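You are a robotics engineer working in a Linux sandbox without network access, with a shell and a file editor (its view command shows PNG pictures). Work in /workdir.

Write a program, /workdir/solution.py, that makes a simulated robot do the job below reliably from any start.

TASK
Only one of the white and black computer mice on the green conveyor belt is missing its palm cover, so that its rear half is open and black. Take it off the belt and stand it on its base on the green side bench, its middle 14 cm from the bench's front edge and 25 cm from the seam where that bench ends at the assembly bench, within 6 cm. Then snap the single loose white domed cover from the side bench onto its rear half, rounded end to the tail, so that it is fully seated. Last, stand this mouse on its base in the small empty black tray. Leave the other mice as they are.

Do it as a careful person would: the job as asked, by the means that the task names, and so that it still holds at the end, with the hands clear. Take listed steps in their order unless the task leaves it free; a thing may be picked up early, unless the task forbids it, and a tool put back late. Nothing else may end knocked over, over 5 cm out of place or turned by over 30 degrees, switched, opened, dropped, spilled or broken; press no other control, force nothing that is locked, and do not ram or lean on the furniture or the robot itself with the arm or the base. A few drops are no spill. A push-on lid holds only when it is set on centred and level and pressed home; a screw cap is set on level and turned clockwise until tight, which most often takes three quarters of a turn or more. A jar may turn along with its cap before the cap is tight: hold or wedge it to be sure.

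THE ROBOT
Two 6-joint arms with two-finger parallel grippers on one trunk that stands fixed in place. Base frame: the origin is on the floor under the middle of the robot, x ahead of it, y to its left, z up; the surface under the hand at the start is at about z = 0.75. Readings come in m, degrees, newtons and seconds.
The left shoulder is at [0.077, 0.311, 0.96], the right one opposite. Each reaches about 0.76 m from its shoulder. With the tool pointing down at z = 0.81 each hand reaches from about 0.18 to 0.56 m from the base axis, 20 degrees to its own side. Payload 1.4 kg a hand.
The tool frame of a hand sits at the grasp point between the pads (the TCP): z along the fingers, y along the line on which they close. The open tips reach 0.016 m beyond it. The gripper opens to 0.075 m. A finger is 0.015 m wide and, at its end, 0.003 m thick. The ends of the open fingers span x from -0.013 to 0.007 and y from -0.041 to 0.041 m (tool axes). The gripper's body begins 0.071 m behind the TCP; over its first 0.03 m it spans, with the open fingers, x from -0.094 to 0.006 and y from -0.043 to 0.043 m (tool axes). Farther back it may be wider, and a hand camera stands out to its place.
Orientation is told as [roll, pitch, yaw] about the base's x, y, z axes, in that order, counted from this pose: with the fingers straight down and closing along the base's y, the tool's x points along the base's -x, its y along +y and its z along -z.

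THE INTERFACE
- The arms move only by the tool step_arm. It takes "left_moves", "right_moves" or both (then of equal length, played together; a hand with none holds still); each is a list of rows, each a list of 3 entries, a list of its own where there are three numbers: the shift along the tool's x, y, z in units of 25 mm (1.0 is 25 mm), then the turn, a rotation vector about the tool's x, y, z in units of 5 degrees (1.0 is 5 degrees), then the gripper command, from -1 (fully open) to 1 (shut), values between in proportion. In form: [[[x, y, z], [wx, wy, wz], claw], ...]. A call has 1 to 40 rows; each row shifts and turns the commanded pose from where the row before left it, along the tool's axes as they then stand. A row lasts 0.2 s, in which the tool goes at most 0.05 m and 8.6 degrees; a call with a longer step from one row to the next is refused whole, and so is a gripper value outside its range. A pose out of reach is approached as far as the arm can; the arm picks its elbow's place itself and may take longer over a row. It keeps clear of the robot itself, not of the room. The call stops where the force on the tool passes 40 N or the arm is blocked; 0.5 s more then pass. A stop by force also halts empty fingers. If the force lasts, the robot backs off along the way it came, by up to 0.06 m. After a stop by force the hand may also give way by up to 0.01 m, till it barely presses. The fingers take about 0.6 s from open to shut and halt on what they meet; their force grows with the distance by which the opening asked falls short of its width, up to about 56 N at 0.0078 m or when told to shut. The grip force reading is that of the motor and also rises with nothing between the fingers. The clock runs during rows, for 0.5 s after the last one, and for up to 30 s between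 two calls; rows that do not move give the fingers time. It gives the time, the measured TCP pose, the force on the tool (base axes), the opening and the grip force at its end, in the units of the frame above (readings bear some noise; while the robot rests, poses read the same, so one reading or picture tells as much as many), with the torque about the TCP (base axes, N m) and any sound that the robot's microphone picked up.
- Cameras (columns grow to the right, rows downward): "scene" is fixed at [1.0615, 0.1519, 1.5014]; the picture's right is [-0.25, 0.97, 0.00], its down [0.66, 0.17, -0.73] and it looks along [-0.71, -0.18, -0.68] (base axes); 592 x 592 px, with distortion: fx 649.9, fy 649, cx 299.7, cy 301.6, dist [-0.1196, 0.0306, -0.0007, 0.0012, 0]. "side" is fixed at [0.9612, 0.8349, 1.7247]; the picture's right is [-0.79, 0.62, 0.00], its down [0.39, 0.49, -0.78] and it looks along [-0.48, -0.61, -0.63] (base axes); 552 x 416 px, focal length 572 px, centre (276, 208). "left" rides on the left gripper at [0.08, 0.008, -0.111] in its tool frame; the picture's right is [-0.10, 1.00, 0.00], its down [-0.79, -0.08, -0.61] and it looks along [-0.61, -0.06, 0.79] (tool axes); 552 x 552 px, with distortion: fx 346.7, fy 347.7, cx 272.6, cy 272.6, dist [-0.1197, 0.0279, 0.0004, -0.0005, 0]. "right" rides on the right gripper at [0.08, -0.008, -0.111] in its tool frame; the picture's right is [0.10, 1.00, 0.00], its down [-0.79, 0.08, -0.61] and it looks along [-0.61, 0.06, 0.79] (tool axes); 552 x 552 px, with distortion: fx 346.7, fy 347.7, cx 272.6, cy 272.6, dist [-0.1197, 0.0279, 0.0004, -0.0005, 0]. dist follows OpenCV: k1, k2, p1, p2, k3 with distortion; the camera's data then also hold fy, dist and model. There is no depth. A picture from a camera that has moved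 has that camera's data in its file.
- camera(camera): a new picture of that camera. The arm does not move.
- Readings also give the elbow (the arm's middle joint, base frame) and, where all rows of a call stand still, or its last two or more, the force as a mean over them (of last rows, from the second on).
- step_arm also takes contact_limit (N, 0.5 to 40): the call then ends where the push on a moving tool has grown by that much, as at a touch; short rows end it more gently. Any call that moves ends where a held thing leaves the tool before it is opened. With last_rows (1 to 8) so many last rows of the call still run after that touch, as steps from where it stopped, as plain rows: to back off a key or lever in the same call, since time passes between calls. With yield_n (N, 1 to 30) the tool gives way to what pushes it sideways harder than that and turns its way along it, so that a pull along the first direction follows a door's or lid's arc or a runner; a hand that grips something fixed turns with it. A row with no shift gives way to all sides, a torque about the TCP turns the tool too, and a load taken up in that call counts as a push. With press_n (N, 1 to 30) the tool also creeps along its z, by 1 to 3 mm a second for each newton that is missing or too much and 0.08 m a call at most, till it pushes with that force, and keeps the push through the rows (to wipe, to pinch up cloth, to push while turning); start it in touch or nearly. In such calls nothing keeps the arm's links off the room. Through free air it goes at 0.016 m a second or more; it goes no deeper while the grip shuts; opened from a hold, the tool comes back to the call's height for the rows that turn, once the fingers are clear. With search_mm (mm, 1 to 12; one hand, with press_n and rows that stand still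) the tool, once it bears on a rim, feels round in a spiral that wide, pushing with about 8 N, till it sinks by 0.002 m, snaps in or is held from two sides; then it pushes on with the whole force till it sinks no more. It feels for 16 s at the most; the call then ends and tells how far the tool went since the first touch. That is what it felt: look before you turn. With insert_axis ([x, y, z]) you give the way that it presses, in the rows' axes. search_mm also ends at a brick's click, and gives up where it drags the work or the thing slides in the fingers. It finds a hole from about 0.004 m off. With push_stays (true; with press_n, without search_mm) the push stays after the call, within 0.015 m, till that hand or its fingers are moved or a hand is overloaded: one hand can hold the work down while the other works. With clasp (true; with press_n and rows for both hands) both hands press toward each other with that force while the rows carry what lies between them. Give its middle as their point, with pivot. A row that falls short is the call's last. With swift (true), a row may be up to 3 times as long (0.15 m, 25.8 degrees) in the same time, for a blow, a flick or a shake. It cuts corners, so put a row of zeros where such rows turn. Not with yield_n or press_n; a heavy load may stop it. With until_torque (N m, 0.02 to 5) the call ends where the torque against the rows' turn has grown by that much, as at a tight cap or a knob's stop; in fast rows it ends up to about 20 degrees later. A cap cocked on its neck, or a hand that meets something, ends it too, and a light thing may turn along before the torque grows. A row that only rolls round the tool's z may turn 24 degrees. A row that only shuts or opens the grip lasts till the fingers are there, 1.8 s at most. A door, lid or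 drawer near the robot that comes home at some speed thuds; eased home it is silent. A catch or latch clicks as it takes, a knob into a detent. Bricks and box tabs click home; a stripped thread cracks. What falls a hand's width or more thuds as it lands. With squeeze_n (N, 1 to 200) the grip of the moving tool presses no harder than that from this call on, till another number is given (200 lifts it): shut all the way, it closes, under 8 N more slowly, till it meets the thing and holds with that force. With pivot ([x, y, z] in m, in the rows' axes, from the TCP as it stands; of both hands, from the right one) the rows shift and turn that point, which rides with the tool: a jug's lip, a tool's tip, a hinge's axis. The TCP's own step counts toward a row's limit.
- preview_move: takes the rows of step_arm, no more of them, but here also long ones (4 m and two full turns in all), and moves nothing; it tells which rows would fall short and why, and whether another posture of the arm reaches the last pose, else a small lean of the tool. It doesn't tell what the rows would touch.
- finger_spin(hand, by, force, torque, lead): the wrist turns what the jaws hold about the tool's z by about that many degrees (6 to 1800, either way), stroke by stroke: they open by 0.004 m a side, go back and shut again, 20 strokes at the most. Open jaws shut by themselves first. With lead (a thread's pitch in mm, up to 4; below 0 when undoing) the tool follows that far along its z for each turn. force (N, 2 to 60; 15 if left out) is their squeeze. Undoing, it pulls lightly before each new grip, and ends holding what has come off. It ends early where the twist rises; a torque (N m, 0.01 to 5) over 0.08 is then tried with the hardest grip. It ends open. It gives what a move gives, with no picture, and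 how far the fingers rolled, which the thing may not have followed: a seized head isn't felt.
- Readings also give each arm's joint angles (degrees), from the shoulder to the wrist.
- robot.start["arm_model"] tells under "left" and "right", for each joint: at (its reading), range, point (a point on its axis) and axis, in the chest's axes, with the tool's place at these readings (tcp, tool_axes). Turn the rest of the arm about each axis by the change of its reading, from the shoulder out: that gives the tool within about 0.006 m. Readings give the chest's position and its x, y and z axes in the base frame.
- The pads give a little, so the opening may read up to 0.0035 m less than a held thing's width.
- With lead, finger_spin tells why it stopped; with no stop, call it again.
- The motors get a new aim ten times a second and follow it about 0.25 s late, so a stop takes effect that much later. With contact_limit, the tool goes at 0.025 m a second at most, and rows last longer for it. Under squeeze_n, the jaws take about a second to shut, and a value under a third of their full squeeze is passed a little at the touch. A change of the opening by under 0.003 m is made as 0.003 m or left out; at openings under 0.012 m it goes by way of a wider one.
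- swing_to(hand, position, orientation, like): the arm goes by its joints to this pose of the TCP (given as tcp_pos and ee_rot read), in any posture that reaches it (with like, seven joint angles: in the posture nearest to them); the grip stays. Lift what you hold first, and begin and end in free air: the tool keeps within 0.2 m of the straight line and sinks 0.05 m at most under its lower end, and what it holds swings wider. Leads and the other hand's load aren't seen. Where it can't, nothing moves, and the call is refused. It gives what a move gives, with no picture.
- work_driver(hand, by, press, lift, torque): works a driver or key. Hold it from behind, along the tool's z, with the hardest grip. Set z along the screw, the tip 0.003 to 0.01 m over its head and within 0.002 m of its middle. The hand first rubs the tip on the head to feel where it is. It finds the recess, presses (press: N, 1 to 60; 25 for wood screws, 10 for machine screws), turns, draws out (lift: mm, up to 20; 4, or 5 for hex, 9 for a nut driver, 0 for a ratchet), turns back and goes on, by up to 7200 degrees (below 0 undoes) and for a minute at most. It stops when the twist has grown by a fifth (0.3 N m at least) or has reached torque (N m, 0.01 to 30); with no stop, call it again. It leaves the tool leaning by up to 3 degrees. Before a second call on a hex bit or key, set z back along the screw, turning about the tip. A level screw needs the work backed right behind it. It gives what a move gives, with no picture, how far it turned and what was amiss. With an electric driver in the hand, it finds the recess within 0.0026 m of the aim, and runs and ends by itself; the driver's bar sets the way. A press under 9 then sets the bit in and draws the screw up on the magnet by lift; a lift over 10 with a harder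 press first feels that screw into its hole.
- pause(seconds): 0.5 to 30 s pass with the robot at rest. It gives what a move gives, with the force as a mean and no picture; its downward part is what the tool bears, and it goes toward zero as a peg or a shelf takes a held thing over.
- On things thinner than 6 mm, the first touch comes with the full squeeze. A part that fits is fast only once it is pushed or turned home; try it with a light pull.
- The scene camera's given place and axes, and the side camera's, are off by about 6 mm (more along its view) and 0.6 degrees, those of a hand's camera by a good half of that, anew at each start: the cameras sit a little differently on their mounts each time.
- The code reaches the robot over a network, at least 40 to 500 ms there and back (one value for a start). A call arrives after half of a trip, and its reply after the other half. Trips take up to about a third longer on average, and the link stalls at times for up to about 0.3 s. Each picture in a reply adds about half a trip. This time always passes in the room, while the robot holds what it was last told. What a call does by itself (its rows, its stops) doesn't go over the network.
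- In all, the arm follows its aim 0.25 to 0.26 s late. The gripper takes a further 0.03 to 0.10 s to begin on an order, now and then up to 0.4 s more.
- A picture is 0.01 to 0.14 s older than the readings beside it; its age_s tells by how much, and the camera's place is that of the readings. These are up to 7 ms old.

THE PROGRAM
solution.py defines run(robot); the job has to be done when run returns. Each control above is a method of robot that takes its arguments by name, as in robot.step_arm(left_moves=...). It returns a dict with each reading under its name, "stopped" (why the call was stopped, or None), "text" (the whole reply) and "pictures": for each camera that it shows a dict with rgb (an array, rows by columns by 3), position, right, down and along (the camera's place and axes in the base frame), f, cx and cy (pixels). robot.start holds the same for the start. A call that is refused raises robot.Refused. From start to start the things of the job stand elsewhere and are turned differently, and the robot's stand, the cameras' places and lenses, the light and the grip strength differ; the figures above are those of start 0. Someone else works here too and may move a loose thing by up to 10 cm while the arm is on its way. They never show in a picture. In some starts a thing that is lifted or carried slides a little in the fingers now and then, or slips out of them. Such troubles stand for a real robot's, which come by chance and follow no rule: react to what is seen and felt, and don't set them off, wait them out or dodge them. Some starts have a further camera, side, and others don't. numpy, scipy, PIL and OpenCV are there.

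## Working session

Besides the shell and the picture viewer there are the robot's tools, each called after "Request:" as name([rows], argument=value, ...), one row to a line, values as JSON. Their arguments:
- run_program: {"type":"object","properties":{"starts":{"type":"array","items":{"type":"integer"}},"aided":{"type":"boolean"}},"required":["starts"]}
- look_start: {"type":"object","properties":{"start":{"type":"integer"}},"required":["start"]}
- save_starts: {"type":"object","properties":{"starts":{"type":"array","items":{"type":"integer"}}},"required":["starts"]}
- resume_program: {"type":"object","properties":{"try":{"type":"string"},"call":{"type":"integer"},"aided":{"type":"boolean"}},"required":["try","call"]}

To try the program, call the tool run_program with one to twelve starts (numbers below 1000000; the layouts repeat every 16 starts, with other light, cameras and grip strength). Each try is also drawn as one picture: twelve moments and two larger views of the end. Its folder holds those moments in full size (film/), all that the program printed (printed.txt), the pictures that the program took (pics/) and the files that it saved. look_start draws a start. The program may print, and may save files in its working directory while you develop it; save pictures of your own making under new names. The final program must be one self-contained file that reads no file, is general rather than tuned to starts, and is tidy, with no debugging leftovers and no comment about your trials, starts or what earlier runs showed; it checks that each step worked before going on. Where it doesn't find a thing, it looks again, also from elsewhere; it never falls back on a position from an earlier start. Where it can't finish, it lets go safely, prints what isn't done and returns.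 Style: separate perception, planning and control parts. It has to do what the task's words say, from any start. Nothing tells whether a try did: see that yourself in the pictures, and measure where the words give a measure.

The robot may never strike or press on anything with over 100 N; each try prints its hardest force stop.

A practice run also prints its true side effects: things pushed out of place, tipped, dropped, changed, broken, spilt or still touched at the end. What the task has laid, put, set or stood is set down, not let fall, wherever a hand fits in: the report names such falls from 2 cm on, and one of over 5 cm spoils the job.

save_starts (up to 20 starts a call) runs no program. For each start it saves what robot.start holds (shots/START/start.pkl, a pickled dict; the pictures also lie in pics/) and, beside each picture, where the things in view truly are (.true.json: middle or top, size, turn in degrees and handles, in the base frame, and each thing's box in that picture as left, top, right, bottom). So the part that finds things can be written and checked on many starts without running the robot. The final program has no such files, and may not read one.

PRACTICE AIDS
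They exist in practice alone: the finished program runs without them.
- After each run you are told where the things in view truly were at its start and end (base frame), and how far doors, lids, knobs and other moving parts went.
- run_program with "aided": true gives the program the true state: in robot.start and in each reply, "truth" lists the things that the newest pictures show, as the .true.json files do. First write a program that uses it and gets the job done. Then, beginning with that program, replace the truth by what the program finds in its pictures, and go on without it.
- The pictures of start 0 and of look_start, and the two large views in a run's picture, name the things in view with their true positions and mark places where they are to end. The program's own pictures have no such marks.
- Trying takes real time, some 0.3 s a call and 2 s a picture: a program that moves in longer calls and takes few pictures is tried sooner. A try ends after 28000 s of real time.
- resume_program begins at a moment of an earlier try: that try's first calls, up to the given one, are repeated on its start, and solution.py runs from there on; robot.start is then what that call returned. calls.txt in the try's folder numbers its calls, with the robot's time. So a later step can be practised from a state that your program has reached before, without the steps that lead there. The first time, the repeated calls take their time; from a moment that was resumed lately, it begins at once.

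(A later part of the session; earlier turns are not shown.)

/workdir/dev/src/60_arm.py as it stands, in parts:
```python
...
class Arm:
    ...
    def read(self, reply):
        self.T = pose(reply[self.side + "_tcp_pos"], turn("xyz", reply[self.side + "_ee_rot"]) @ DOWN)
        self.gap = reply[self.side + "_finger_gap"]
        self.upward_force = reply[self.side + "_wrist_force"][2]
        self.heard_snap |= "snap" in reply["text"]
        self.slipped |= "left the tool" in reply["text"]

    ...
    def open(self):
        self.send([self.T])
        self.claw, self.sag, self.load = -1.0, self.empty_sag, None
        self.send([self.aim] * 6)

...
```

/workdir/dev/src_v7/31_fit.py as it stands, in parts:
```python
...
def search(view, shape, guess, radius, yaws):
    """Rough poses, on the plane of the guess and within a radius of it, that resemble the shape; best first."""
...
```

```bash
cd /workdir/dev; cat src/60_arm.py src/41_plan.py
```

```text
# ======================================================================================
# Control: one arm with its gripper and camera
# ======================================================================================

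JOINT_FRICTION = np.array([0.16, 0.68, 0.3, 0.17, 0.3, 0.24])    # how far each joint trails its aim, in degrees
JOINT_STIFFNESS = np.array([1.4, 1.4, 1.4, 0.7, 0.17, 0.17])     # N m for each degree
FREE_HEIGHT = TABLE_HEIGHT + 0.085                               # an empty hand passes over the loose things here
PARKED = {"left": pose((0.28, 0.48, 0.95), tool_rotation(20, 0)),
          "right": pose((0.28, -0.46, 0.95), tool_rotation(-20, 0))}


class Trouble(Exception):
    """A step did not work."""


class NoWay(Trouble):
    """No hand has the reach and the room to carry a thing."""


class Arm:
    """Poses are in the base frame as this arm reports it; its camera measures things in that same frame."""

    def __init__(self, robot, side):
        self.robot, self.side = robot, side
        self.claw, self.heard_snap, self.slipped = -1.0, False, False
        self.sag = self.empty_sag = np.zeros(6)     # what the joints' aims need on top of the angles wanted
        self.load = self.held = None                # the thing in the fingers, and its pose in the tool frame
        self.way_back = None                        # the tool's pose after it had lifted the load, and by how much
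        self.read(robot.start)
        self.aim = self.T
        self.camera = Camera(robot, side)
        self.given_mount = inv(self.T) @ self.camera.first_view.T
        self.mount, self.mount_fits = self.given_mount, []

    def read(self, reply):
        self.T = pose(reply[self.side + "_tcp_pos"], turn("xyz", reply[self.side + "_ee_rot"]) @ DOWN)
        self.gap = reply[self.side + "_finger_gap"]
        self.upward_force = reply[self.side + "_wrist_force"][2]
        self.heard_snap |= "snap" in reply["text"]
        self.slipped |= "left the tool" in reply["text"]

    def send(self, aims, **options):
        """Plays a list of commanded poses; tells whether it got to their end or near it."""
        for first in range(0, len(aims), 40):
            rows, last = [], self.aim
            for aim in aims[first:first + 40]:
                step, last = inv(last) @ aim, aim
                rows.append([(step[:3, 3] / 0.025).tolist(), (rotvec(step) / 5).tolist(), self.claw])
            try:
                reply = self.robot.step_arm(**{self.side + "_moves": rows}, **options)
            except self.robot.Refused as refusal:
                raise Trouble("a move was refused (%s)" % refusal)
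            self.read(reply)
            if reply["stopped"] or "out of reach" in reply["text"]:
                self.aim = self.T
                return not reply["stopped"] and gap_between(self.T, aims[-1])[0] < 0.015
            self.aim = last
        return True

    def aims_for(self, start, target, speed):
        """Commanded poses that take the tool straight to the target, each joint led by its friction."""
        distance, angle = gap_between(start, target)
        sweep = abs(joints_for(self.side, target) - joints_for(self.side, start))
        count = int(np.ceil(max(distance / (0.2 * speed), max(angle, sweep[0] + sweep[5]) / 5.0))) + 1
        steps = np.minimum(1.0, np.minimum(np.arange(count) + 1, np.arange(count, 0, -1)) / 2)
        q, lead, aims = joints_for(self.side, start), np.zeros(6), []
        for T in straight_path(self.side, start, target, np.cumsum(steps) / steps.sum()):
            before, q = q, np.clip(joints_for(self.side, T), JOINT_LOW, JOINT_HIGH)
            lead = np.clip(lead + (q - before) / 0.08, -1, 1)
            aims.append(tool_at(self.side, q + self.sag + lead * JOINT_FRICTION))
        return aims + aims[-1:], lead

    def move(self, target, speed=0.12, within=4 * MM):
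        """Goes to a pose through free air, or as near as the joints allow, and corrects until it is there."""
        q = np.clip(joints_for(self.side, target), JOINT_LOW, JOINT_HIGH)
        target = tool_at(self.side, q)
        for _ in range(5):
            aims, lead = self.aims_for(self.T, target, speed)
            if not self.send(aims):
                raise Trouble("the %s arm was stopped" % self.side)
            self.sag = self.sag + 0.3 * np.clip((q - joints_for(self.side, self.T)) * abs(lead), -0.8, 0.8)
            if close(self.T, target, within, 0.4 + 300 * within):
                return

    def rise(self, height):
        if self.T[2, 3] < height - 0.01:
            self.move(shifted(self.T, (height - self.T[2, 3]) * UP), 0.08, 0.01)

    def travel(self, target):
        """Takes the empty hand to a pose, over the things on the table."""
        if np.linalg.norm(target[:2, 3] - self.T[:2, 3]) > 0.02 or gap_between(self.T, target)[1] > 12:
            self.rise(FREE_HEIGHT)
            self.move(shifted(target, max(FREE_HEIGHT - target[2, 3], 0) * UP), 0.18, 0.012)
        self.move(target, 0.1, 0.006)

    def park(self):
        if gap_between(self.T, PARKED[self.side])[0] > 0.03:
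            self.rise(FREE_HEIGHT + 0.05)
            self.move(PARKED[self.side], 0.2, 0.02)

    def lower(self, expected):
        """Goes down in small steps until the tool no longer follows, which it should do after the expected way.

        The joints also stick for a step or two in free air; the less the force has grown, the more lag it takes.
        """
        start, lags, forces, depth = self.T, [], [], 0.0
        while depth < expected + 0.035:
            near = depth > expected - 0.016
            depth += (2 if near else 4) * MM
            aims, _ = self.aims_for(start, shifted(start, -depth * UP), 0.02)
            if not self.send(aims[-2:]):
                raise Trouble("the %s arm was stopped" % self.side)
            lags.append(depth - (start[2, 3] - self.T[2, 3]))
            forces.append(self.upward_force)
            held_back = lags[-1] / MM - max(min(lags[-6:]) / MM, -1.5)
            pushed_back = max(forces[-1] - np.median(forces[:-1]), 0) if near and len(forces) > 2 else 0
            if held_back > max(7.5 - 1.5 * pushed_back, 1.2):
                return
        raise Trouble("the %s hand found nothing to set its load on" % self.side)

    def push(self, tool, point, force):
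        """Lets a point (tool frame) bear with a force vector on what it meets when the tool is at this pose."""
        q = joints_for(self.side, tool)
        moved = np.array([apply(tool_at(self.side, q + 0.01 * e), point) for e in np.eye(6)])
        torques = (moved - apply(tool, point)) / np.radians(0.01) @ force
        aim = tool_at(self.side, q + self.sag + torques / JOINT_STIFFNESS)
        self.send(straight_path(self.side, self.aim, aim, [*np.arange(1, 9) / 8, 1, 1]))

    def ease_off(self, by):
        """Takes a push back, and lifts the tool a little."""
        self.send(straight_path(self.side, self.aim, shifted(self.T, by * UP), np.arange(1, 9) / 8))

    def holds(self):
        return self.gap > 0.054 and not self.slipped

    def shut(self, squeeze):
        self.claw, self.empty_sag, self.slipped = 1.0, self.sag, False
        self.send([self.aim] * 6, squeeze_n=squeeze)

    def open(self):
        self.send([self.T])
        self.claw, self.sag, self.load = -1.0, self.empty_sag, None
        self.send([self.aim] * 6)

    def look(self):
        """A picture of the hand's camera, with the hand itself masked."""
        view = self.camera.view()
        tool = view.T @ inv(self.given_mount)
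        if self.claw < 0 and len(self.mount_fits) < 5:
            self.calibrate(view)
        view.T = tool @ self.mount
        tips, roots = fingers(np.reshape(FINGER_TIP, (-1, 3)), self.gap), fingers(FINGER_ROOT, self.gap)
        for body in [np.r_[tip, root[:3]] for tip, root in zip(tips, roots)] + list(roots) + [np.array(PALM)]:
            view.silhouette(apply(inv(self.mount), body * MM), 3, view.hidden)
        return view

    def look_at(self, place, heading, distance=0.27):
        """A picture of the table around a pose, from a distance."""
        self.travel(viewpoint(self.side, self.mount, level(place)[:3, 3], heading, distance))
        return self.look()

    def calibrate(self, view):
        """Finds how the camera really sits from the open fingertips in its picture."""
        shape = {str(k): Part(tip, "dark", open_end=-1) for k, tip in enumerate(fingers(FINGER_TIP, self.gap))}
        guess = inv(self.given_mount)
        fit = fit_shape(view, shape, guess, (0.3, 0.3, 0.3, 4, 4, 4), (16, 12, 9, 6, 4, 3, 2, 2), 2.0)
        if fit.good(0.75):
            self.mount_fits.append(np.r_[rotvec(inv(guess) @ fit.T), (inv(guess) @ fit.T)[:3, 3] / MM])
            self.mount = inv(guess @ nudge(np.median(self.mount_fits, 0)))


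# ======================================================================================
# Planning: where to look from, how to hold a thing, and which way to carry it
# ======================================================================================

HOVER = 50 * MM                                 # from this height the hand goes straight down to a thing
CARRY_HEIGHTS = np.array([22, 36, 44, 50]) * MM
RELAY_COST = 30.0                               # of setting a thing down on the way, to take it anew
RETRY_COST = 8.0                                # of a grasp, for each time that it has been tried
THUMB_BUTTONS = [(y, z) for y in range(-26, 5, 3) for z in (19, 23, 27)]


def tool_rotation(heading, tilt):
    """Fingers down, leaning towards the heading; the camera is on the side away from it."""
    return turn("z", heading) @ turn("y", -tilt) @ DOWN


def heading_of(tool):
    return np.degrees(np.arctan2(-tool[0, 1], tool[1, 1]))


def viewpoint(side, mount, place, heading, distance):
    """A tool pose from which the hand's camera sees a place beside the fingers, looking roughly along the heading."""
    options = []
    for by in range(-180, 180, 15):
        for tilt in (0, 10, 20, 30):
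            R = tool_rotation(heading + by, tilt)
            ray = R @ mount[:3, :3] @ unit([0, -0.2, 1])
            T = pose(place - distance * ray - R @ mount[:3, 3], R)
            T[2, 3] = max(T[2, 3], TABLE_HEIGHT + 0.12)
            options.append((abs(by) + 1.5 * tilt + 50 * max(8 - joint_room(side, T), 0), T))
    return min(options, key=lambda option: option[0])[1]


def tips_at(y, z, heading, tilt=0):
    """The tool's pose in the mouse's frame with the fingertips at y and z (mm); heading 90 is towards the tail."""
    return pose((0, y * MM, z * MM), tool_rotation(heading, tilt)) @ pose((0, 0, -16 * MM))


def mouse_grasps(tilts):
    """(cost, tool pose) of the ways to pinch the mouse's base from the sides, behind or before its thumb buttons.

    Before them, only fingers that lean well towards the tail keep their load off the main buttons.
    """
    grasps = []
    for heading in (90, -90):
        for tilt in tilts:
            at_nose = 14.0 if heading > 0 and tilt >= 36 else 50.0
            for places, cost in ((range(20, 37), 0.0), (range(-34, -47, -1), at_nose)):
                for y in places:
                    tool = tips_at(y, 4 + 6 * np.sin(np.radians(tilt)), heading, tilt)
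                    finger = apply(tool, np.r_[np.reshape(FINGER_TIP, (-1, 3)), FINGER_ROOT] * MM)[:, 1:] / MM
                    rim = cv2.convexHull(finger.astype(np.float32))
                    if max(cv2.pointPolygonTest(rim, point, True) for point in THUMB_BUTTONS) < -4:
                        grasps.append((cost + 0.006 * tilt ** 2 + (heading < 0), tool))
                        break
    return grasps


def held_by_nose(mouse_in_tool):
    return apply(inv(mouse_in_tool), (0, 0, 16 * MM))[1] < -20 * MM


def cover_grasps():
    return [(0.4 * abs(tilt) + 20 * (heading < 0), inv(SEAT) @ tips_at(24, 18, heading, tilt))
            for heading in (90, -90) for tilt in (0, -8, 10, 20, 30)]


def hand_balls():
    """Centres (tool frame) and radii of balls that fill the lower part of the open hand and its camera."""
    edge = [[4, 2, 13, 4], [-3, 2, 13, 4], [3, 3, 0, 4], [-14, 2, 0, 4], [3, 4, -12, 5], [-25, 2, -12, 5],
            [0, 8, -30, 8], [-40, 4, -30, 8], [0, 18, -60, 12], [-75, 12, -68, 14], [-88, -37, -76, 12]]
    one = np.array(edge, float) + [0, 37.5, 0, 0]
    balls = np.r_[one, one * [1, -1, 1, 1], [[80, 0, -111, 26]]] * MM
    return balls[:, :3], balls[:, 3]


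GRASPS = {"open mouse": mouse_grasps((0, 8, 16, 24, 28, 32, 36, 40, 44, 47)),
          "mouse": mouse_grasps((0, 8, 16, 24, 30)),
          "cover": cover_grasps()}
HAND_POINTS, HAND_RADII = hand_balls()


def clearance(points, radii, obstacles):
    """The least distance between each set of balls and the obstacles."""
    least = np.ones(points.shape[:-2])
    for thing in obstacles:
        half_x, half_y, corner, wall, ridge = (np.array(entry) * MM for entry in BLOCKS[thing.kind])
        local = apply(inv(level(thing.T)), points)
        d = abs(local[..., :2]) - [half_x - corner, half_y - corner]
        beside = np.linalg.norm(np.maximum(d, 0), axis=-1) + np.minimum(d.max(-1), 0) - corner
        beside, above = np.maximum(beside, -beside - wall), local[..., 2] - np.interp(local[..., 1], *ridge)
        distance = np.where((beside > 0) & (above > 0), np.hypot(beside, above), np.maximum(beside, above))
        least = np.minimum(least, (distance - radii).min(-1))
    return least


def footprint(kind):
    half_x, half_y, corner = BLOCKS[kind][:3]
    flanks = [[x, y, 0] for x in (-half_x, half_x) for y in np.linspace(corner - half_y, half_y - corner, 5)]
    return np.r_[rounded_rectangle(half_x, half_y, corner, 0), flanks] * MM


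def hold_costs(side, kind, frame, poses, obstacles):
    """For each pose of a thing in a frame and each grasp, what it costs to take it or set it down there.

    The frame is one that the arm has seen, with the arm's own errors in it. That decides what is in reach,
    while the room around the hand is that of the level table. What can't be done costs infinitely much.
    """
    costs, grasps = map(np.array, zip(*GRASPS[kind]))
    tools = np.asarray(poses)[:, None] @ grasps
    room = np.minimum(joint_room(side, frame @ tools), joint_room(side, pose(HOVER * UP) @ frame @ tools) + 5)
    hand = placed((frame if propped(frame) else level(frame)) @ tools, HAND_POINTS)
    free = clearance(hand, HAND_RADII, obstacles) / MM
    total = costs / 2 + 0.03 * np.maximum(25 - room, 0) ** 2 + 0.4 * np.maximum(15 - free, 0)
    return np.where((room > 3) & (free > 0), total, np.inf)


def link_costs(kind, starts, ends, obstacles):
    """The least cost of taking a thing from each start to each end, with either arm; both are (frame, poses)."""
    return np.min([hold_costs(side, kind, *starts, obstacles)[:, None] + hold_costs(side, kind, *ends, obstacles)
                   for side in SIDES], (0, 3))


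def free_spots(kind, bench, obstacles):
    """Poses, in the side bench's frame, at which a thing can be set down on it."""
    spots = np.array([flat_pose(x, y, 0, yaw) for x in (0.10, 0.14, 0.18) for y in np.arange(0.06, 0.31, 0.04)
                      for yaw in range(0, 360, 15)])
    return spots[clearance(placed(bench @ spots, footprint(kind)), 0, obstacles) > 0.03]


def carried_over(start, end, height):
    """The pose of a thing that rested at the start, turned like the end and held over it at a height (z)."""
    return pose((*end[:2, 3], height), turn("z", yaw_of(end) - yaw_of(start)) @ start[:3, :3])


def carry_height(side, thing, end, grasp, obstacles):
    """The lowest height over the table at which the straight way to the end is free and within reach, or None."""
    points = np.r_[HAND_POINTS, apply(inv(grasp), footprint(thing.kind))]
    radii = np.r_[HAND_RADII, np.zeros(len(points) - len(HAND_RADII))]

    def way(start, height):
        A, B = (carried_over(start, place, TABLE_HEIGHT + height) @ grasp for place in (start, end))
        return np.array(straight_path(side, A, B, np.linspace(0, 1, 30)))

    for height in CARRY_HEIGHTS:
        if joint_room(side, way(thing.T, height)).min() < 0:
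            return None
        free = clearance(placed(way(level(thing.T), height), points), radii, obstacles)
        if free.min() > min(13 * MM, free[0] - MM) or (height == CARRY_HEIGHTS[-1] and free.min() > 0):
            return height
    return None


class Carry:
    """One way of moving a thing: arm, tool pose on the thing, where to, how high, and whether that is a relay."""

    def __init__(self, side, grasp, end, height, relay):
        self.side, self.grasp, self.end, self.height, self.relay = side, grasp, end, height, relay


def plan_carry(thing, base, ends, end_costs, bench, obstacles, sides=SIDES):
    """The best next carry that takes a thing to one of the ends, which are given in the frame of the base,
    or to a spot from which it can get there; None if there is none."""
    spots = free_spots(thing.kind, bench, obstacles)
    onward = (link_costs(thing.kind, (bench, spots), (base, ends), obstacles) + end_costs).min(1)
    targets, costs = np.r_[base @ ends, bench @ spots], np.r_[end_costs, RELAY_COST + onward]
    costs += 0.02 * abs(wrap(np.array([yaw_of(T) for T in targets]) - yaw_of(thing.T)))
    options = []
    for side in sides:
        tries = [sum(carry.side == side and carry.grasp is grasp for carry in thing.tried)
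                 for _, grasp in GRASPS[thing.kind]]
        taking = hold_costs(side, thing.kind, thing.T, [np.eye(4)], obstacles) + RETRY_COST * np.array(tries)
        setting = [hold_costs(side, thing.kind, *where, obstacles) for where in ((base, ends), (bench, spots))]
        total = taking + np.concatenate(setting) + costs[:, None]
        options += [(total[i, k], side, i, k) for i, k in np.argwhere(np.isfinite(total))]
    best_cost, best = np.inf, None
    for cost, side, i, k in sorted(options)[:300]:
        if cost >= best_cost:
            break
        grasp = GRASPS[thing.kind][k][1]
        height = carry_height(side, thing, targets[i], grasp, obstacles)
        if height is not None and cost + 0.15 * (height - CARRY_HEIGHTS[0]) / MM < best_cost:
            best_cost = cost + 0.15 * (height - CARRY_HEIGHTS[0]) / MM
            best = Carry(side, grasp, targets[i], height, i >= len(ends))
    return best


def best_end(side, tool, held, ends, costs):
    """Of the ends for a thing that the tool holds at the pose `held`, the index of the best in reach, or None."""
    tools = ends @ inv(held)
    room = np.minimum(joint_room(side, tools), joint_room(side, pose(CARRY_HEIGHTS[1] * UP) @ tools))
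    turns = abs(joints_for(side, tools) - joints_for(side, tool))[:, [0, 5]].sum(1)
    total = np.where(room > 1, costs + 0.03 * np.maximum(20 - room, 0) ** 2 + 0.1 * turns, np.inf)
    return int(total.argmin()) if np.isfinite(total.min()) else None


def hand_for_seat(mouse, cover, preferred):
    """The arm and the grasp with which to reach both a cover that lies on the mouse and its seat, or None."""
    costs = {side: hold_costs(side, "cover", mouse, [SEAT, inv(mouse) @ cover], []).mean(0) + 10 * (side != preferred)
             for side in SIDES}
    side = min(SIDES, key=lambda side: costs[side].min())
    return (side, GRASPS["cover"][costs[side].argmin()][1]) if np.isfinite(costs[side].min()) else None


def nearer_side(T):
    return "left" if T[1, 3] > 0 else "right"


def hand_over_nose(mouse):
    """The arm whose camera best gets to look over a mouse's nose at its rear."""
    return max(SIDES, key=lambda side: joint_room(side, level(mouse) @ tips_at(0, 100, 90)))


def tray_ends():
    """The mouse's possible poses in the tray's frame, and their costs."""
    turns = np.arange(-45, 46, 7.5)
    ends = [flat_pose(0, 0, TRAY_FLOOR, yaw + half) for half in (0, 180) for yaw in turns]
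    return np.array(ends), np.tile(0.002 * turns ** 2, 2)


def bench_ends(goal, cover, tray):
    """The mouse's possible poses in the goal's frame; their costs tell how hard the later steps are from there.

    If the cover lies close by, the mouse may stand a little off the goal, away from it.
    """
    to_cover = apply(inv(goal), cover[:3, 3])[:2]
    shifts = [(0, 0), -25 * MM * unit(to_cover)] if np.linalg.norm(to_cover) < 0.12 else [(0, 0)]
    ends = np.array([flat_pose(*shift, 0, yaw) for shift in shifts for yaw in np.arange(0, 360, 7.5)])
    gaps = clearance(placed(goal @ ends, footprint("mouse")), 0, [Thing("cover", cover)]) / MM
    crowding = np.where(gaps > 8, 4 * np.maximum(35 - gaps, 0), np.inf)
    seating = np.min([hold_costs(side, "cover", goal, ends @ SEAT, []).min(1) for side in SIDES], 0)
    covering = np.minimum(link_costs("cover", (cover, [np.eye(4)]), (goal, ends @ SEAT), [])[0], RELAY_COST + seating)
    in_tray, tray_costs = tray_ends()
    traying = np.minimum((link_costs("mouse", (goal, ends), (tray, in_tray), []) + tray_costs).min(1), RELAY_COST)
    return ends, crowding + 2 * covering + 0.5 * traying
```

View /workdir/dev/m1.png

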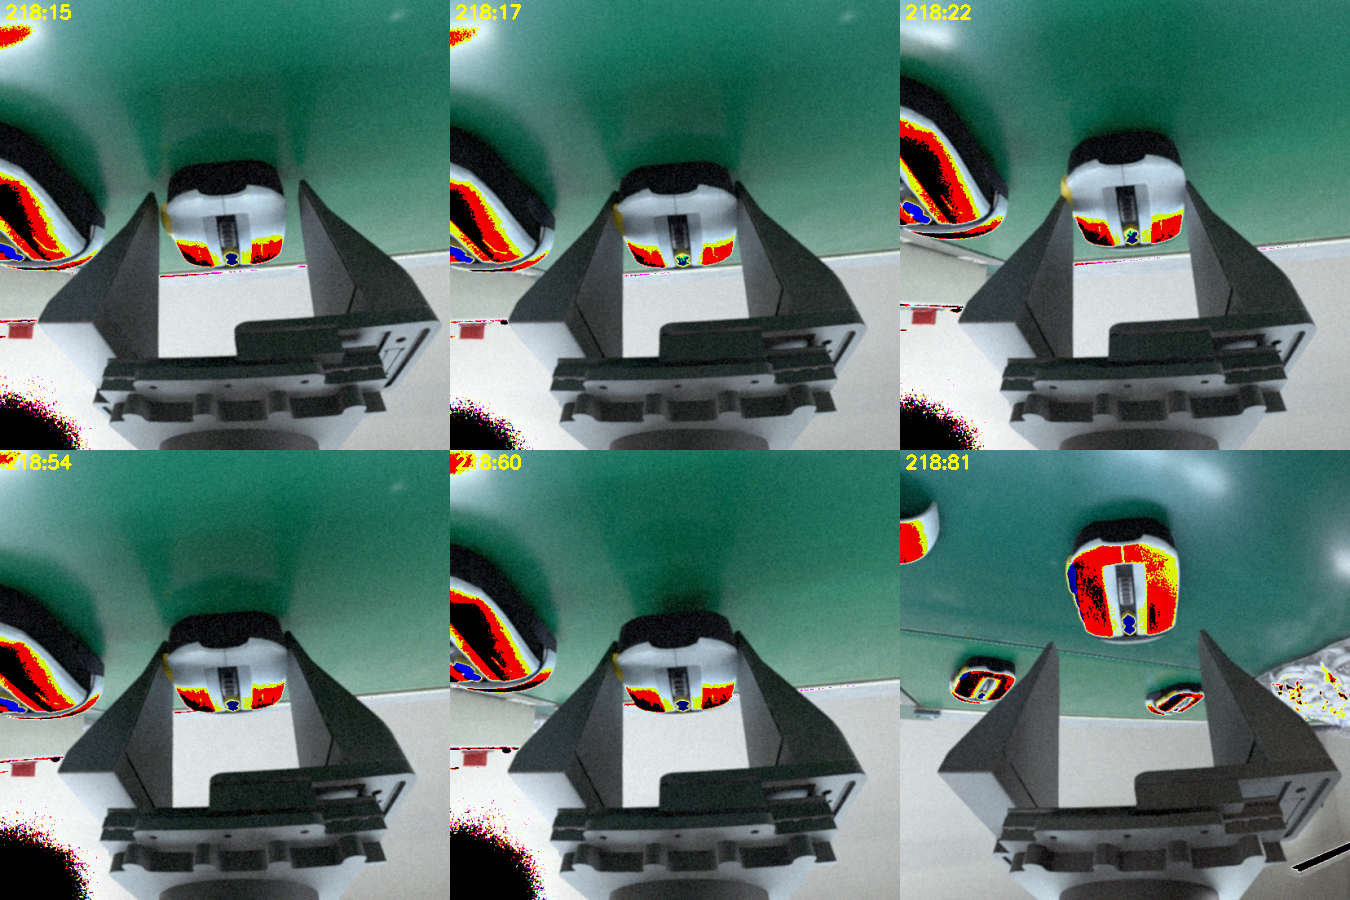

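```bash
cd /workdir/dev; cat > t60.py <<'EOF'
import glob,re,os
rows=[]
for f in sorted(glob.glob('/workdir/runs/*/out.txt')):
    run=f.split('/')[-2]
    if int(run[:3])<20: continue
    L=open(f).read().split('\n')
    # split in steps
    cur=None;steps=[]
    for l in L:
        m=re.match(r'# (\d+) t=\d+ (\w+)',l)
        if m and m.group(2) in('stand_on_bench','bring_cover','stand_in_tray','seat_cover','survey'):
            cur=[l];steps.append(cur)
        elif cur is not None: cur.append(l)
    for s in steps:
        pl=[l for l in s if l.strip().startswith('plan') and 'mouse' in l]
        if not pl: continue
        m=re.search(r'(open mouse|mouse) .*?(left|right) y(-?\d+) h(-?\d+) t(-?\d+)',pl[-1])
        if not m: continue
        y=int(m.group(3))
        if y>0: continue
        clicks=[l.strip() for l in s if 'click' in l]
        tr=[l.strip()[:70] for l in s if 'TROUBLE' in l]
        rows.append((int(m.group(5)),int(m.group(4)),y,m.group(1),run,clicks,tr))
for r in sorted(rows): print(r)
EOF
python t60.py | cut -c1-230
```

```text
(8, -89, -40, 'mouse', '029_start11', [], [])
(16, 89, -45, 'mouse', '029_start2', [], ["TROUBLE 148 the mouse is not where it was ['stand_in_tray', 'fetch', '"])
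(16, 89, -45, 'mouse', '029_start2', [], ["TROUBLE 172 the mouse is not where it was ['stand_in_tray', 'fetch', '"])
(16, 89, -45, 'mouse', '029_start2', [], ["TROUBLE 188 the mouse is not where it was ['stand_in_tray', 'fetch', '"])
(16, 89, -45, 'mouse', '029_start2', [], ["TROUBLE 204 the mouse is not where it was ['stand_in_tray', 'fetch', '"])
(16, 89, -45, 'mouse', '029_start2', [], ["TROUBLE 220 the mouse is not where it was ['stand_in_tray', 'fetch', '"])
(16, 89, -45, 'mouse', '029_start2', [], ["TROUBLE 236 the mouse is not where it was ['stand_in_tray', 'fetch', '"])
(16, 89, -45, 'mouse', '029_start2', [], ["TROUBLE 252 the mouse is not where it was ['stand_in_tray', 'fetch', '"])
(24, 89, -40, 'mouse', '022_start234570', [], [])
(24, 89, -40, 'mouse', '027_start10', [], [])
(24, 89, -40, 'mouse', '029_start10', ["! 128 step_arm ['heard: click, click, click, click']", "! 129 step_arm ['heard: click']"], ["TROUBLE 127 injected drop ['stand_in_tray', 'fetch', 'move']"])
(24, 89, -40, 'mouse', '032_start2', [], ["TROUBLE 193 the hand does not get to the mouse ['stand_in_tray', 'fetc"])
(24, 89, -40, 'mouse', '033_start10', [], ["TROUBLE 115 the mouse is not where it was ['stand_in_tray', 'fetch', '"])
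(24, 89, -40, 'mouse', '034_start200010', [], [])
(30, 89, -38, 'open mouse', '021_start13', ["! 30 step_arm ['heard: click']"], [])
(32, 89, -38, 'open mouse', '022_start1005', ["! 39 step_arm ['heard: click, click']"], [])
(32, 89, -38, 'open mouse', '022_start234570', ["! 16 step_arm ['heard: click, click']", "! 32 step_arm ['heard: click']"], [])
(32, 89, -38, 'open mouse', '022_start5045', [], [])
(32, 89, -38, 'open mouse', '023_start1005', ["! 32 step_arm ['heard: click']", "! 59 step_arm ['heard: click']", "EXP 24 22 tips [ -0.4 -41.1   4.6] rot [ 0.   0.1 -0.4] clicks [('down', 1)] F 3.0", "! 83 step_arm ['heard: click,
(32, 89, -38, 'open mouse', '024_start1005', ['EXP 24 32 tips [  0.1 -41.3   5.6] rot [-0.1  0.1  0.8] clicks [] F 5.7', 'EXP 32 32 tips [  0.  -39.    5.6] rot [-0.2 -0.2 -0.1] clicks [] F 5.4', 'EXP 40 32 tips [  0.1 -34.4   6.5
(32, 89, -38, 'open mouse', '026_start10', [], [])
(32, 89, -38, 'open mouse', '026_start13', [], [])
(32, 89, -38, 'open mouse', '027_start10', [], [])
(32, 89, -38, 'open mouse', '027_start13', ["! 38 step_arm ['heard: click, click']"], [])
(32, 89, -38, 'open mouse', '028_start5', [], [])
(32, 89, -38, 'open mouse', '029_start10', [], [])
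(32, 89, -38, 'open mouse', '029_start13', [], [])
(32, 89, -38, 'open mouse', '029_start5', [], [])
(32, 89, -38, 'open mouse', '033_start10', [], [])
(32, 89, -38, 'open mouse', '034_start200005', [], [])
(32, 89, -38, 'open mouse', '034_start200010', ["! 19 step_arm ['heard: click, click']"], [])
(36, 89, -36, 'open mouse', '020_start26', ["! 51 step_arm ['heard: click']"], [])
(36, 89, -36, 'open mouse', '022_start80088', [], [])
(36, 89, -36, 'open mouse', '026_start8', [], [])
(36, 89, -36, 'open mouse', '027_start8', [], [])
(36, 89, -36, 'open mouse', '029_start8', [], [])
(36, 89, -36, 'open mouse', '032_start8', [], [])
(36, 89, -36, 'open mouse', '034_start200008', [], [])
(36, 89, -36, 'open mouse', '037_start200010', [], [])
(36, 89, -36, 'open mouse', '037_start200013', ["! 35 step_arm ['heard: click, click']"], [])
(36, 89, -36, 'open mouse', '037_start210005', [], [])
(36, 89, -36, 'open mouse', '037_start210008', ["! 39 step_arm ['heard: click']"], [])
(36, 89, -36, 'open mouse', '037_start210010', [], ["TROUBLE 19 the left arm was stopped ['stand_on_bench', 'fetch', 'pick'"])
(36, 89, -36, 'open mouse', '038_start200013', ["! 33 step_arm ['heard: click, click']", "! 59 step_arm ['heard: click, click']", "! 120 step_arm ['heard: click, click']", "! 154 step_arm ['heard: click, click']", "! 182 step_arm 
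(36, 89, -36, 'open mouse', '038_start210008', [], ["TROUBLE 31 the left arm was stopped ['stand_on_bench', 'fetch', 'move'"])
(36, 89, -36, 'open mouse', '039_start200010', [], [])
(36, 89, -36, 'open mouse', '039_start200013', [], [])
(36, 89, -36, 'open mouse', '039_start210008', [], ["TROUBLE 24 the left arm was stopped ['stand_on_bench', 'fetch', 'move'"])
(36, 89, -36, 'open mouse', '039_start220005', [], [])
(36, 89, -36, 'open mouse', '040_start200010', [], [])
(36, 89, -36, 'open mouse', '041_start230010', [], [])
(36, 89, -36, 'open mouse', '041_start230026', [], [])
(36, 89, -36, 'open mouse', '049_start138', [], [])
(36, 89, -36, 'open mouse', '049_start218', ["! 16 step_arm ['heard: click, click']", "! 28 step_arm ['heard: click, click']"], ["TROUBLE 22 the open mouse is not where it was ['stand_on_bench', 'fetc"])
(40, 89, -35, 'open mouse', '023_start30', ["! 56 step_arm ['heard: click, click']", "EXP 24 22 tips [ -0.4 -41.    5.1] rot [ 0.1 -0.1 -0.4] clicks [('down', 2)] F 4.8", "! 84 step_arm ['heard: click']", "EXP 32 22 tips [ -0.5 -3
(40, 89, -35, 'open mouse', '024_start30', [], ["TROUBLE 28 the left arm was stopped ['stand_on_bench', 'fetch', 'move'"])
(40, 89, -35, 'open mouse', '028_start14', [], ["TROUBLE 29 injected drop ['stand_on_bench', 'fetch', 'move']"])
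(40, 89, -35, 'open mouse', '037_start200014', [], [])
(40, 89, -35, 'open mouse', '037_start210010', [], ["TROUBLE 45 the left arm was stopped ['stand_on_bench', 'fetch', 'move'"])
(40, 89, -35, 'open mouse', '039_start220014', [], [])
(40, 89, -35, 'open mouse', '049_start218', [], [])
(42, 89, -34, 'open mouse', '020_start30', ["! 40 step_arm ['heard: click']"], [])
(42, 89, -34, 'open mouse', '021_start30', [], [])
```

```bash
cd /workdir/dev; cat fault.py; cat faults.py; cat build.sh; cat sm.sh; cat tail.py
```

```text
# ---- fault injection (development only)
import re as _re
_m = _re.search(r'start(\d+)', os.getcwd()); START = int(_m[1]) if _m else None
FAULT = None
def _pick_fault(robot):
    return FAULTS.get(START)
_move = Arm.move
def move(self, target, *a, **k):
    global FAULT
    if FAULT and FAULT[0] == 'lay' and any(x.name == 'lay_cover' for x in traceback.extract_stack()):
        _move(self, target, *a, **k)
        if (self.T @ self.held)[2, 3] - JOB.mouse.T[2, 3] - SEAT[2, 3] > (FAULT[1] + 4) * MM: return
        FAULT = None; print('FAULT dropped in lay', six(inv(JOB.mouse.T @ SEAT) @ self.T @ self.held))
        self.claw = -1.0; self.send([self.aim] * 3); self.claw = 1.0; self.gap = 0.0; raise Trouble('injected drop')
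    if FAULT and FAULT[0] == 'drop' and self.load is not None and self.load.kind == FAULT[1] and gap_between(self.T, target)[0] > (0.06 if FAULT[2] > 0 else 0.015):
        f = FAULT[2] or 1; FAULT = None
        aims, _ = self.aims_for(self.T, target, a[0] if a else .1); k = max(1, min(int(f * len(aims)), len(aims) - 1))
        if f > 1: k = int(np.argmin([abs(np.linalg.norm((x @ self.held - JOB.tray.T)[:2, 3]) / MM - f) for x in aims])) + 1
        rows, last = [], self.aim
        for i, aim in enumerate(aims[:k + 2][:40]):
            step, last = inv(last) @ aim, aim
            rows.append([(step[:3, 3] / 0.025).tolist(), (rotvec(step) / 5).tolist(), 1.0 if i < k else -1.0])
        self.read(self.robot.step_arm(**{self.side + '_moves': rows})); self.aim = self.T
        print('FAULT dropped', self.load.kind, where(self.T @ self.held))
        self.claw = -1.0; self.send([self.aim] * 2); self.claw = 1.0; self.gap = 0.0; raise Trouble('injected drop')
    return _move(self, target, *a, **k)
Arm.move = move
_holds = Arm.holds
def _shift(T, d): return pose(T[:3, 3] + [d[0] * MM, d[1] * MM, 0], turn('z', d[2]) @ T[:3, :3])
def _after(name):
    f = getattr(Job, name)
    def g(self, *a, **k):
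        global FAULT
        r = f(self, *a, **k)
        if FAULT and FAULT[0] == 'move' and FAULT[1] == name:
            t = getattr(self, FAULT[2])
            if name == 'survey' or any(t is x for x in a):
                if FAULT[4]: FAULT = (*FAULT[:4], FAULT[4] - 1)
                else: t.T = _shift(t.T, FAULT[3]); print('FAULT moved', t.kind, where(t.T)); FAULT = None
        return r
    setattr(Job, name, g)
for _n in ('survey', 'inspect', 'rehearse'): _after(_n)
_init = Job.__init__
def __init__(self, robot):
    global JOB; JOB = self; _init(self, robot)
Job.__init__ = __init__
_run0 = _run
def _run(robot):
    global FAULT
    FAULT = _pick_fault(robot); print('FAULT', os.getcwd(), FAULT)
    _run0(robot)
FAULTS = {4: ('move', 'rehearse', 'mouse', (40, 60, 20), 0), 6: ('move', 'rehearse', 'tray', (60, -60, 20), 0), 7: ('move', 'rehearse', 'tray', (-10, 30, 0), 0),
          9: ('move', 'inspect', 'cover', (20, -25, 10), 0), 10: ('move', 'inspect', 'mouse', (-40, 50, 25), 2), 12: ('move', 'survey', 'tray', (70, -70, 25), 0)}
#!/bin/bash
# usage: build.sh [extra files...]
cd /workdir/dev; cat src/[0-8]*.py "$@" > ../solution.py; python -m py_compile ../solution.py && wc -l ../solution.py
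#!/bin/bash
# summary of the runs with this prefix
for d in /workdir/runs/$1*; do echo "== $(basename $d)"; grep -E "${2:-TROUBLE|Traceback|Error|^error|^lowered|^in tray|   !|Done|Not done|^end|plan .*(RELAY|None)}" $d/out.txt | cut -c1-${3:-170}; done


# ---------------- development only ----------------
import pickle, os, time, traceback
np.set_printoptions(precision=1, suppress=True, linewidth=200)
LOG = []
SPY = None
class Spy:
    def __init__(self, robot):
        self._r = robot; self.start = robot.start; self.Refused = robot.Refused; self.n = 0; self.truth = {}; self.t = 0
    def __getattr__(self, name):
        f = getattr(self._r, name)
        def g(**kw):
            r = f(**kw); self.n += 1; self.t = r.get('t', self.t)
            for t in r.get('truth') or []: self.truth[t['name']] = t
            e = {k: v for k, v in r.items() if k not in ('pictures', 'truth')}
            extra = [l[:220] for l in r.get('text', '').split('\n') if l and not l.startswith(('left_', 'right_', 'chest', 't:', 'left joints', 'right joints', 'stops so far'))]
            if extra and name != 'camera': print('   !', self.n, name, extra)
            LOG.append(dict(kind='call', n=self.n, name=name, kw=kw, reply=e, truth=r.get('truth')))
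            return r
        return g
def _logview(v, side):
    v.n = SPY.n
    LOG.append(dict(kind='view', n=v.n, side=side, rgb=cv2.imencode('.png', np.clip(v.rgb, 0, 255).astype(np.uint8))[1], T=v.T, focal=v.focal, centre=v.centre, dist=v.dist, hidden=np.packbits(v.hidden)))
_look = Arm.look
def look(self):
    v = _look(self); _logview(v, self.side); LOG[-1].update(gap=self.gap, mount=self.mount, tool=self.T)
    return v
Arm.look = look
_fit = fit_shape
def fit_shape(view, shape, T0, *a, **k):
    f = _fit(view, shape, T0, *a, **k)
    name = [n for n, s in globals().items() if s is shape and n.isupper()]
    if name:
        if not hasattr(view, 'n'): _logview(view, 'fixed')
        LOG.append(dict(kind='fit', n=view.n, shape=name[0], T0=T0, T=f.T, support=f.support, count=f.count))
    return f
def six(T): return np.r_[T[:3, 3] / MM, rotvec(T)].round(1)
def where(T): return '(%d %d %d h%d l%d)' % (*(T[:3, 3] / MM), wrap(yaw_of(T) + 90), lean_of(T))
_track = track
def track(view, kind, guess, *a, **k):
    i0 = len(LOG); T = _track(view, kind, guess, *a, **k); fs = [e for e in LOG[i0:] if e['kind'] == 'fit']
    LOG.append(dict(kind='track', n=view.n, what=kind, guess=guess, T=T, hidden=np.packbits(view.hidden)))
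    print('      .', view.n, kind, ['%.2f/%d' % (e['support'], e['count']) for e in fs], None if T is None else six(inv(guess) @ T))
    return T
_find_all = find_all
def find_all(view, kind, guess, radius, *a, **k):
    t0 = time.process_time(); F = _find_all(view, kind, guess, radius, *a, **k)
    LOG.append(dict(kind='find', n=SPY.n, what=kind, guess=guess, radius=radius, found=F, hidden=np.packbits(view.hidden)))
    print('    ?', SPY.n, kind, radius, [where(T) for T in F], '%.1fs' % (time.process_time() - t0))
    return F
_plan = plan_carry
def plan_carry(thing, *a, **k):
    p = _plan(thing, *a, **k)
    if p:
        G = SEAT @ p.grasp if thing.kind == 'cover' else p.grasp
        print('  plan', SPY.n, thing.kind, where(thing.T), p.side, 'y%d h%d t%d' % (apply(G, [0, 0, .016])[1] / MM, heading_of(G), np.degrees(np.arccos(min(1, -G[2, 2]))).round()), '->', where(p.end), 'z%d' % (p.height / MM), 'RELAY' * int(p.relay), 'room %d' % joint_room(p.side, thing.T @ p.grasp))
    else: print('  plan', SPY.n, thing.kind, where(thing.T), None)
    return p
def _wrap(name):
    f = getattr(Job, name)
    def g(self, *a, **k):
        print('#', SPY.n, 't=%d' % SPY.t, name)
        try: return f(self, *a, **k)
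        except Trouble as e:
            if name != 'recover': print('   TROUBLE', SPY.n, e, [x.name for x in traceback.extract_tb(e.__traceback__)[1:]])
            raise
    setattr(Job, name, g)
for _n in ('examine', 'rehearse', 'survey', 'stand_on_bench', 'bring_cover', 'lay_cover', 'seat_cover', 'press', 'stand_in_tray', 'recover'): _wrap(_n)
_ce = Job.cover_error
def cover_error(self, *a):
    e = _ce(self, *a); print('error', SPY.n, six(e), centred(e)); return e
Job.cover_error = cover_error
_fcb = find_cover_by
def find_cover_by(view, mouse):
    T = _fcb(view, mouse); print('cover by', SPY.n, None if T is None else six(inv(mouse @ SEAT) @ T)); return T
_si = stands_in
def stands_in(a, b):
    r = _si(a, b); print('in tray', six(inv(a) @ b), r); return r
_lower = Arm.lower
def lower(self, expected):
    z = self.T[2, 3]; n = SPY.n
    try: _lower(self, expected)
    finally: print('lowered', SPY.n, 'expected %.0f went %.0f' % (expected / MM, (z - self.T[2, 3]) / MM), 'F', [e['reply'][self.side + '_wrist_force'][2] for e in LOG if e['kind'] == 'call' and e['n'] > n][-5:], 'dz', -np.diff([z] + [e['reply'][self.side + '_tcp_pos'][2] for e in LOG if e['kind'] == 'call' and e['n'] > n]) / MM)
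Arm.lower = lower
_run = run
def run(robot):
    global SPY
    import contextlib
    SPY = Spy(robot)
    with open('out.txt', 'w', buffering=1) as f, contextlib.redirect_stdout(f):
        try: _run(SPY)
        except Exception: traceback.print_exc(file=f)
        print('end', SPY.n, 't=%d' % SPY.t)
    pickle.dump(LOG, open('log.pkl', 'wb'))
    print(''.join(l for l in open('out.txt') if l.startswith(('Looking', 'Done', 'Not done', 'Traceback', 'end')))[:400])
```

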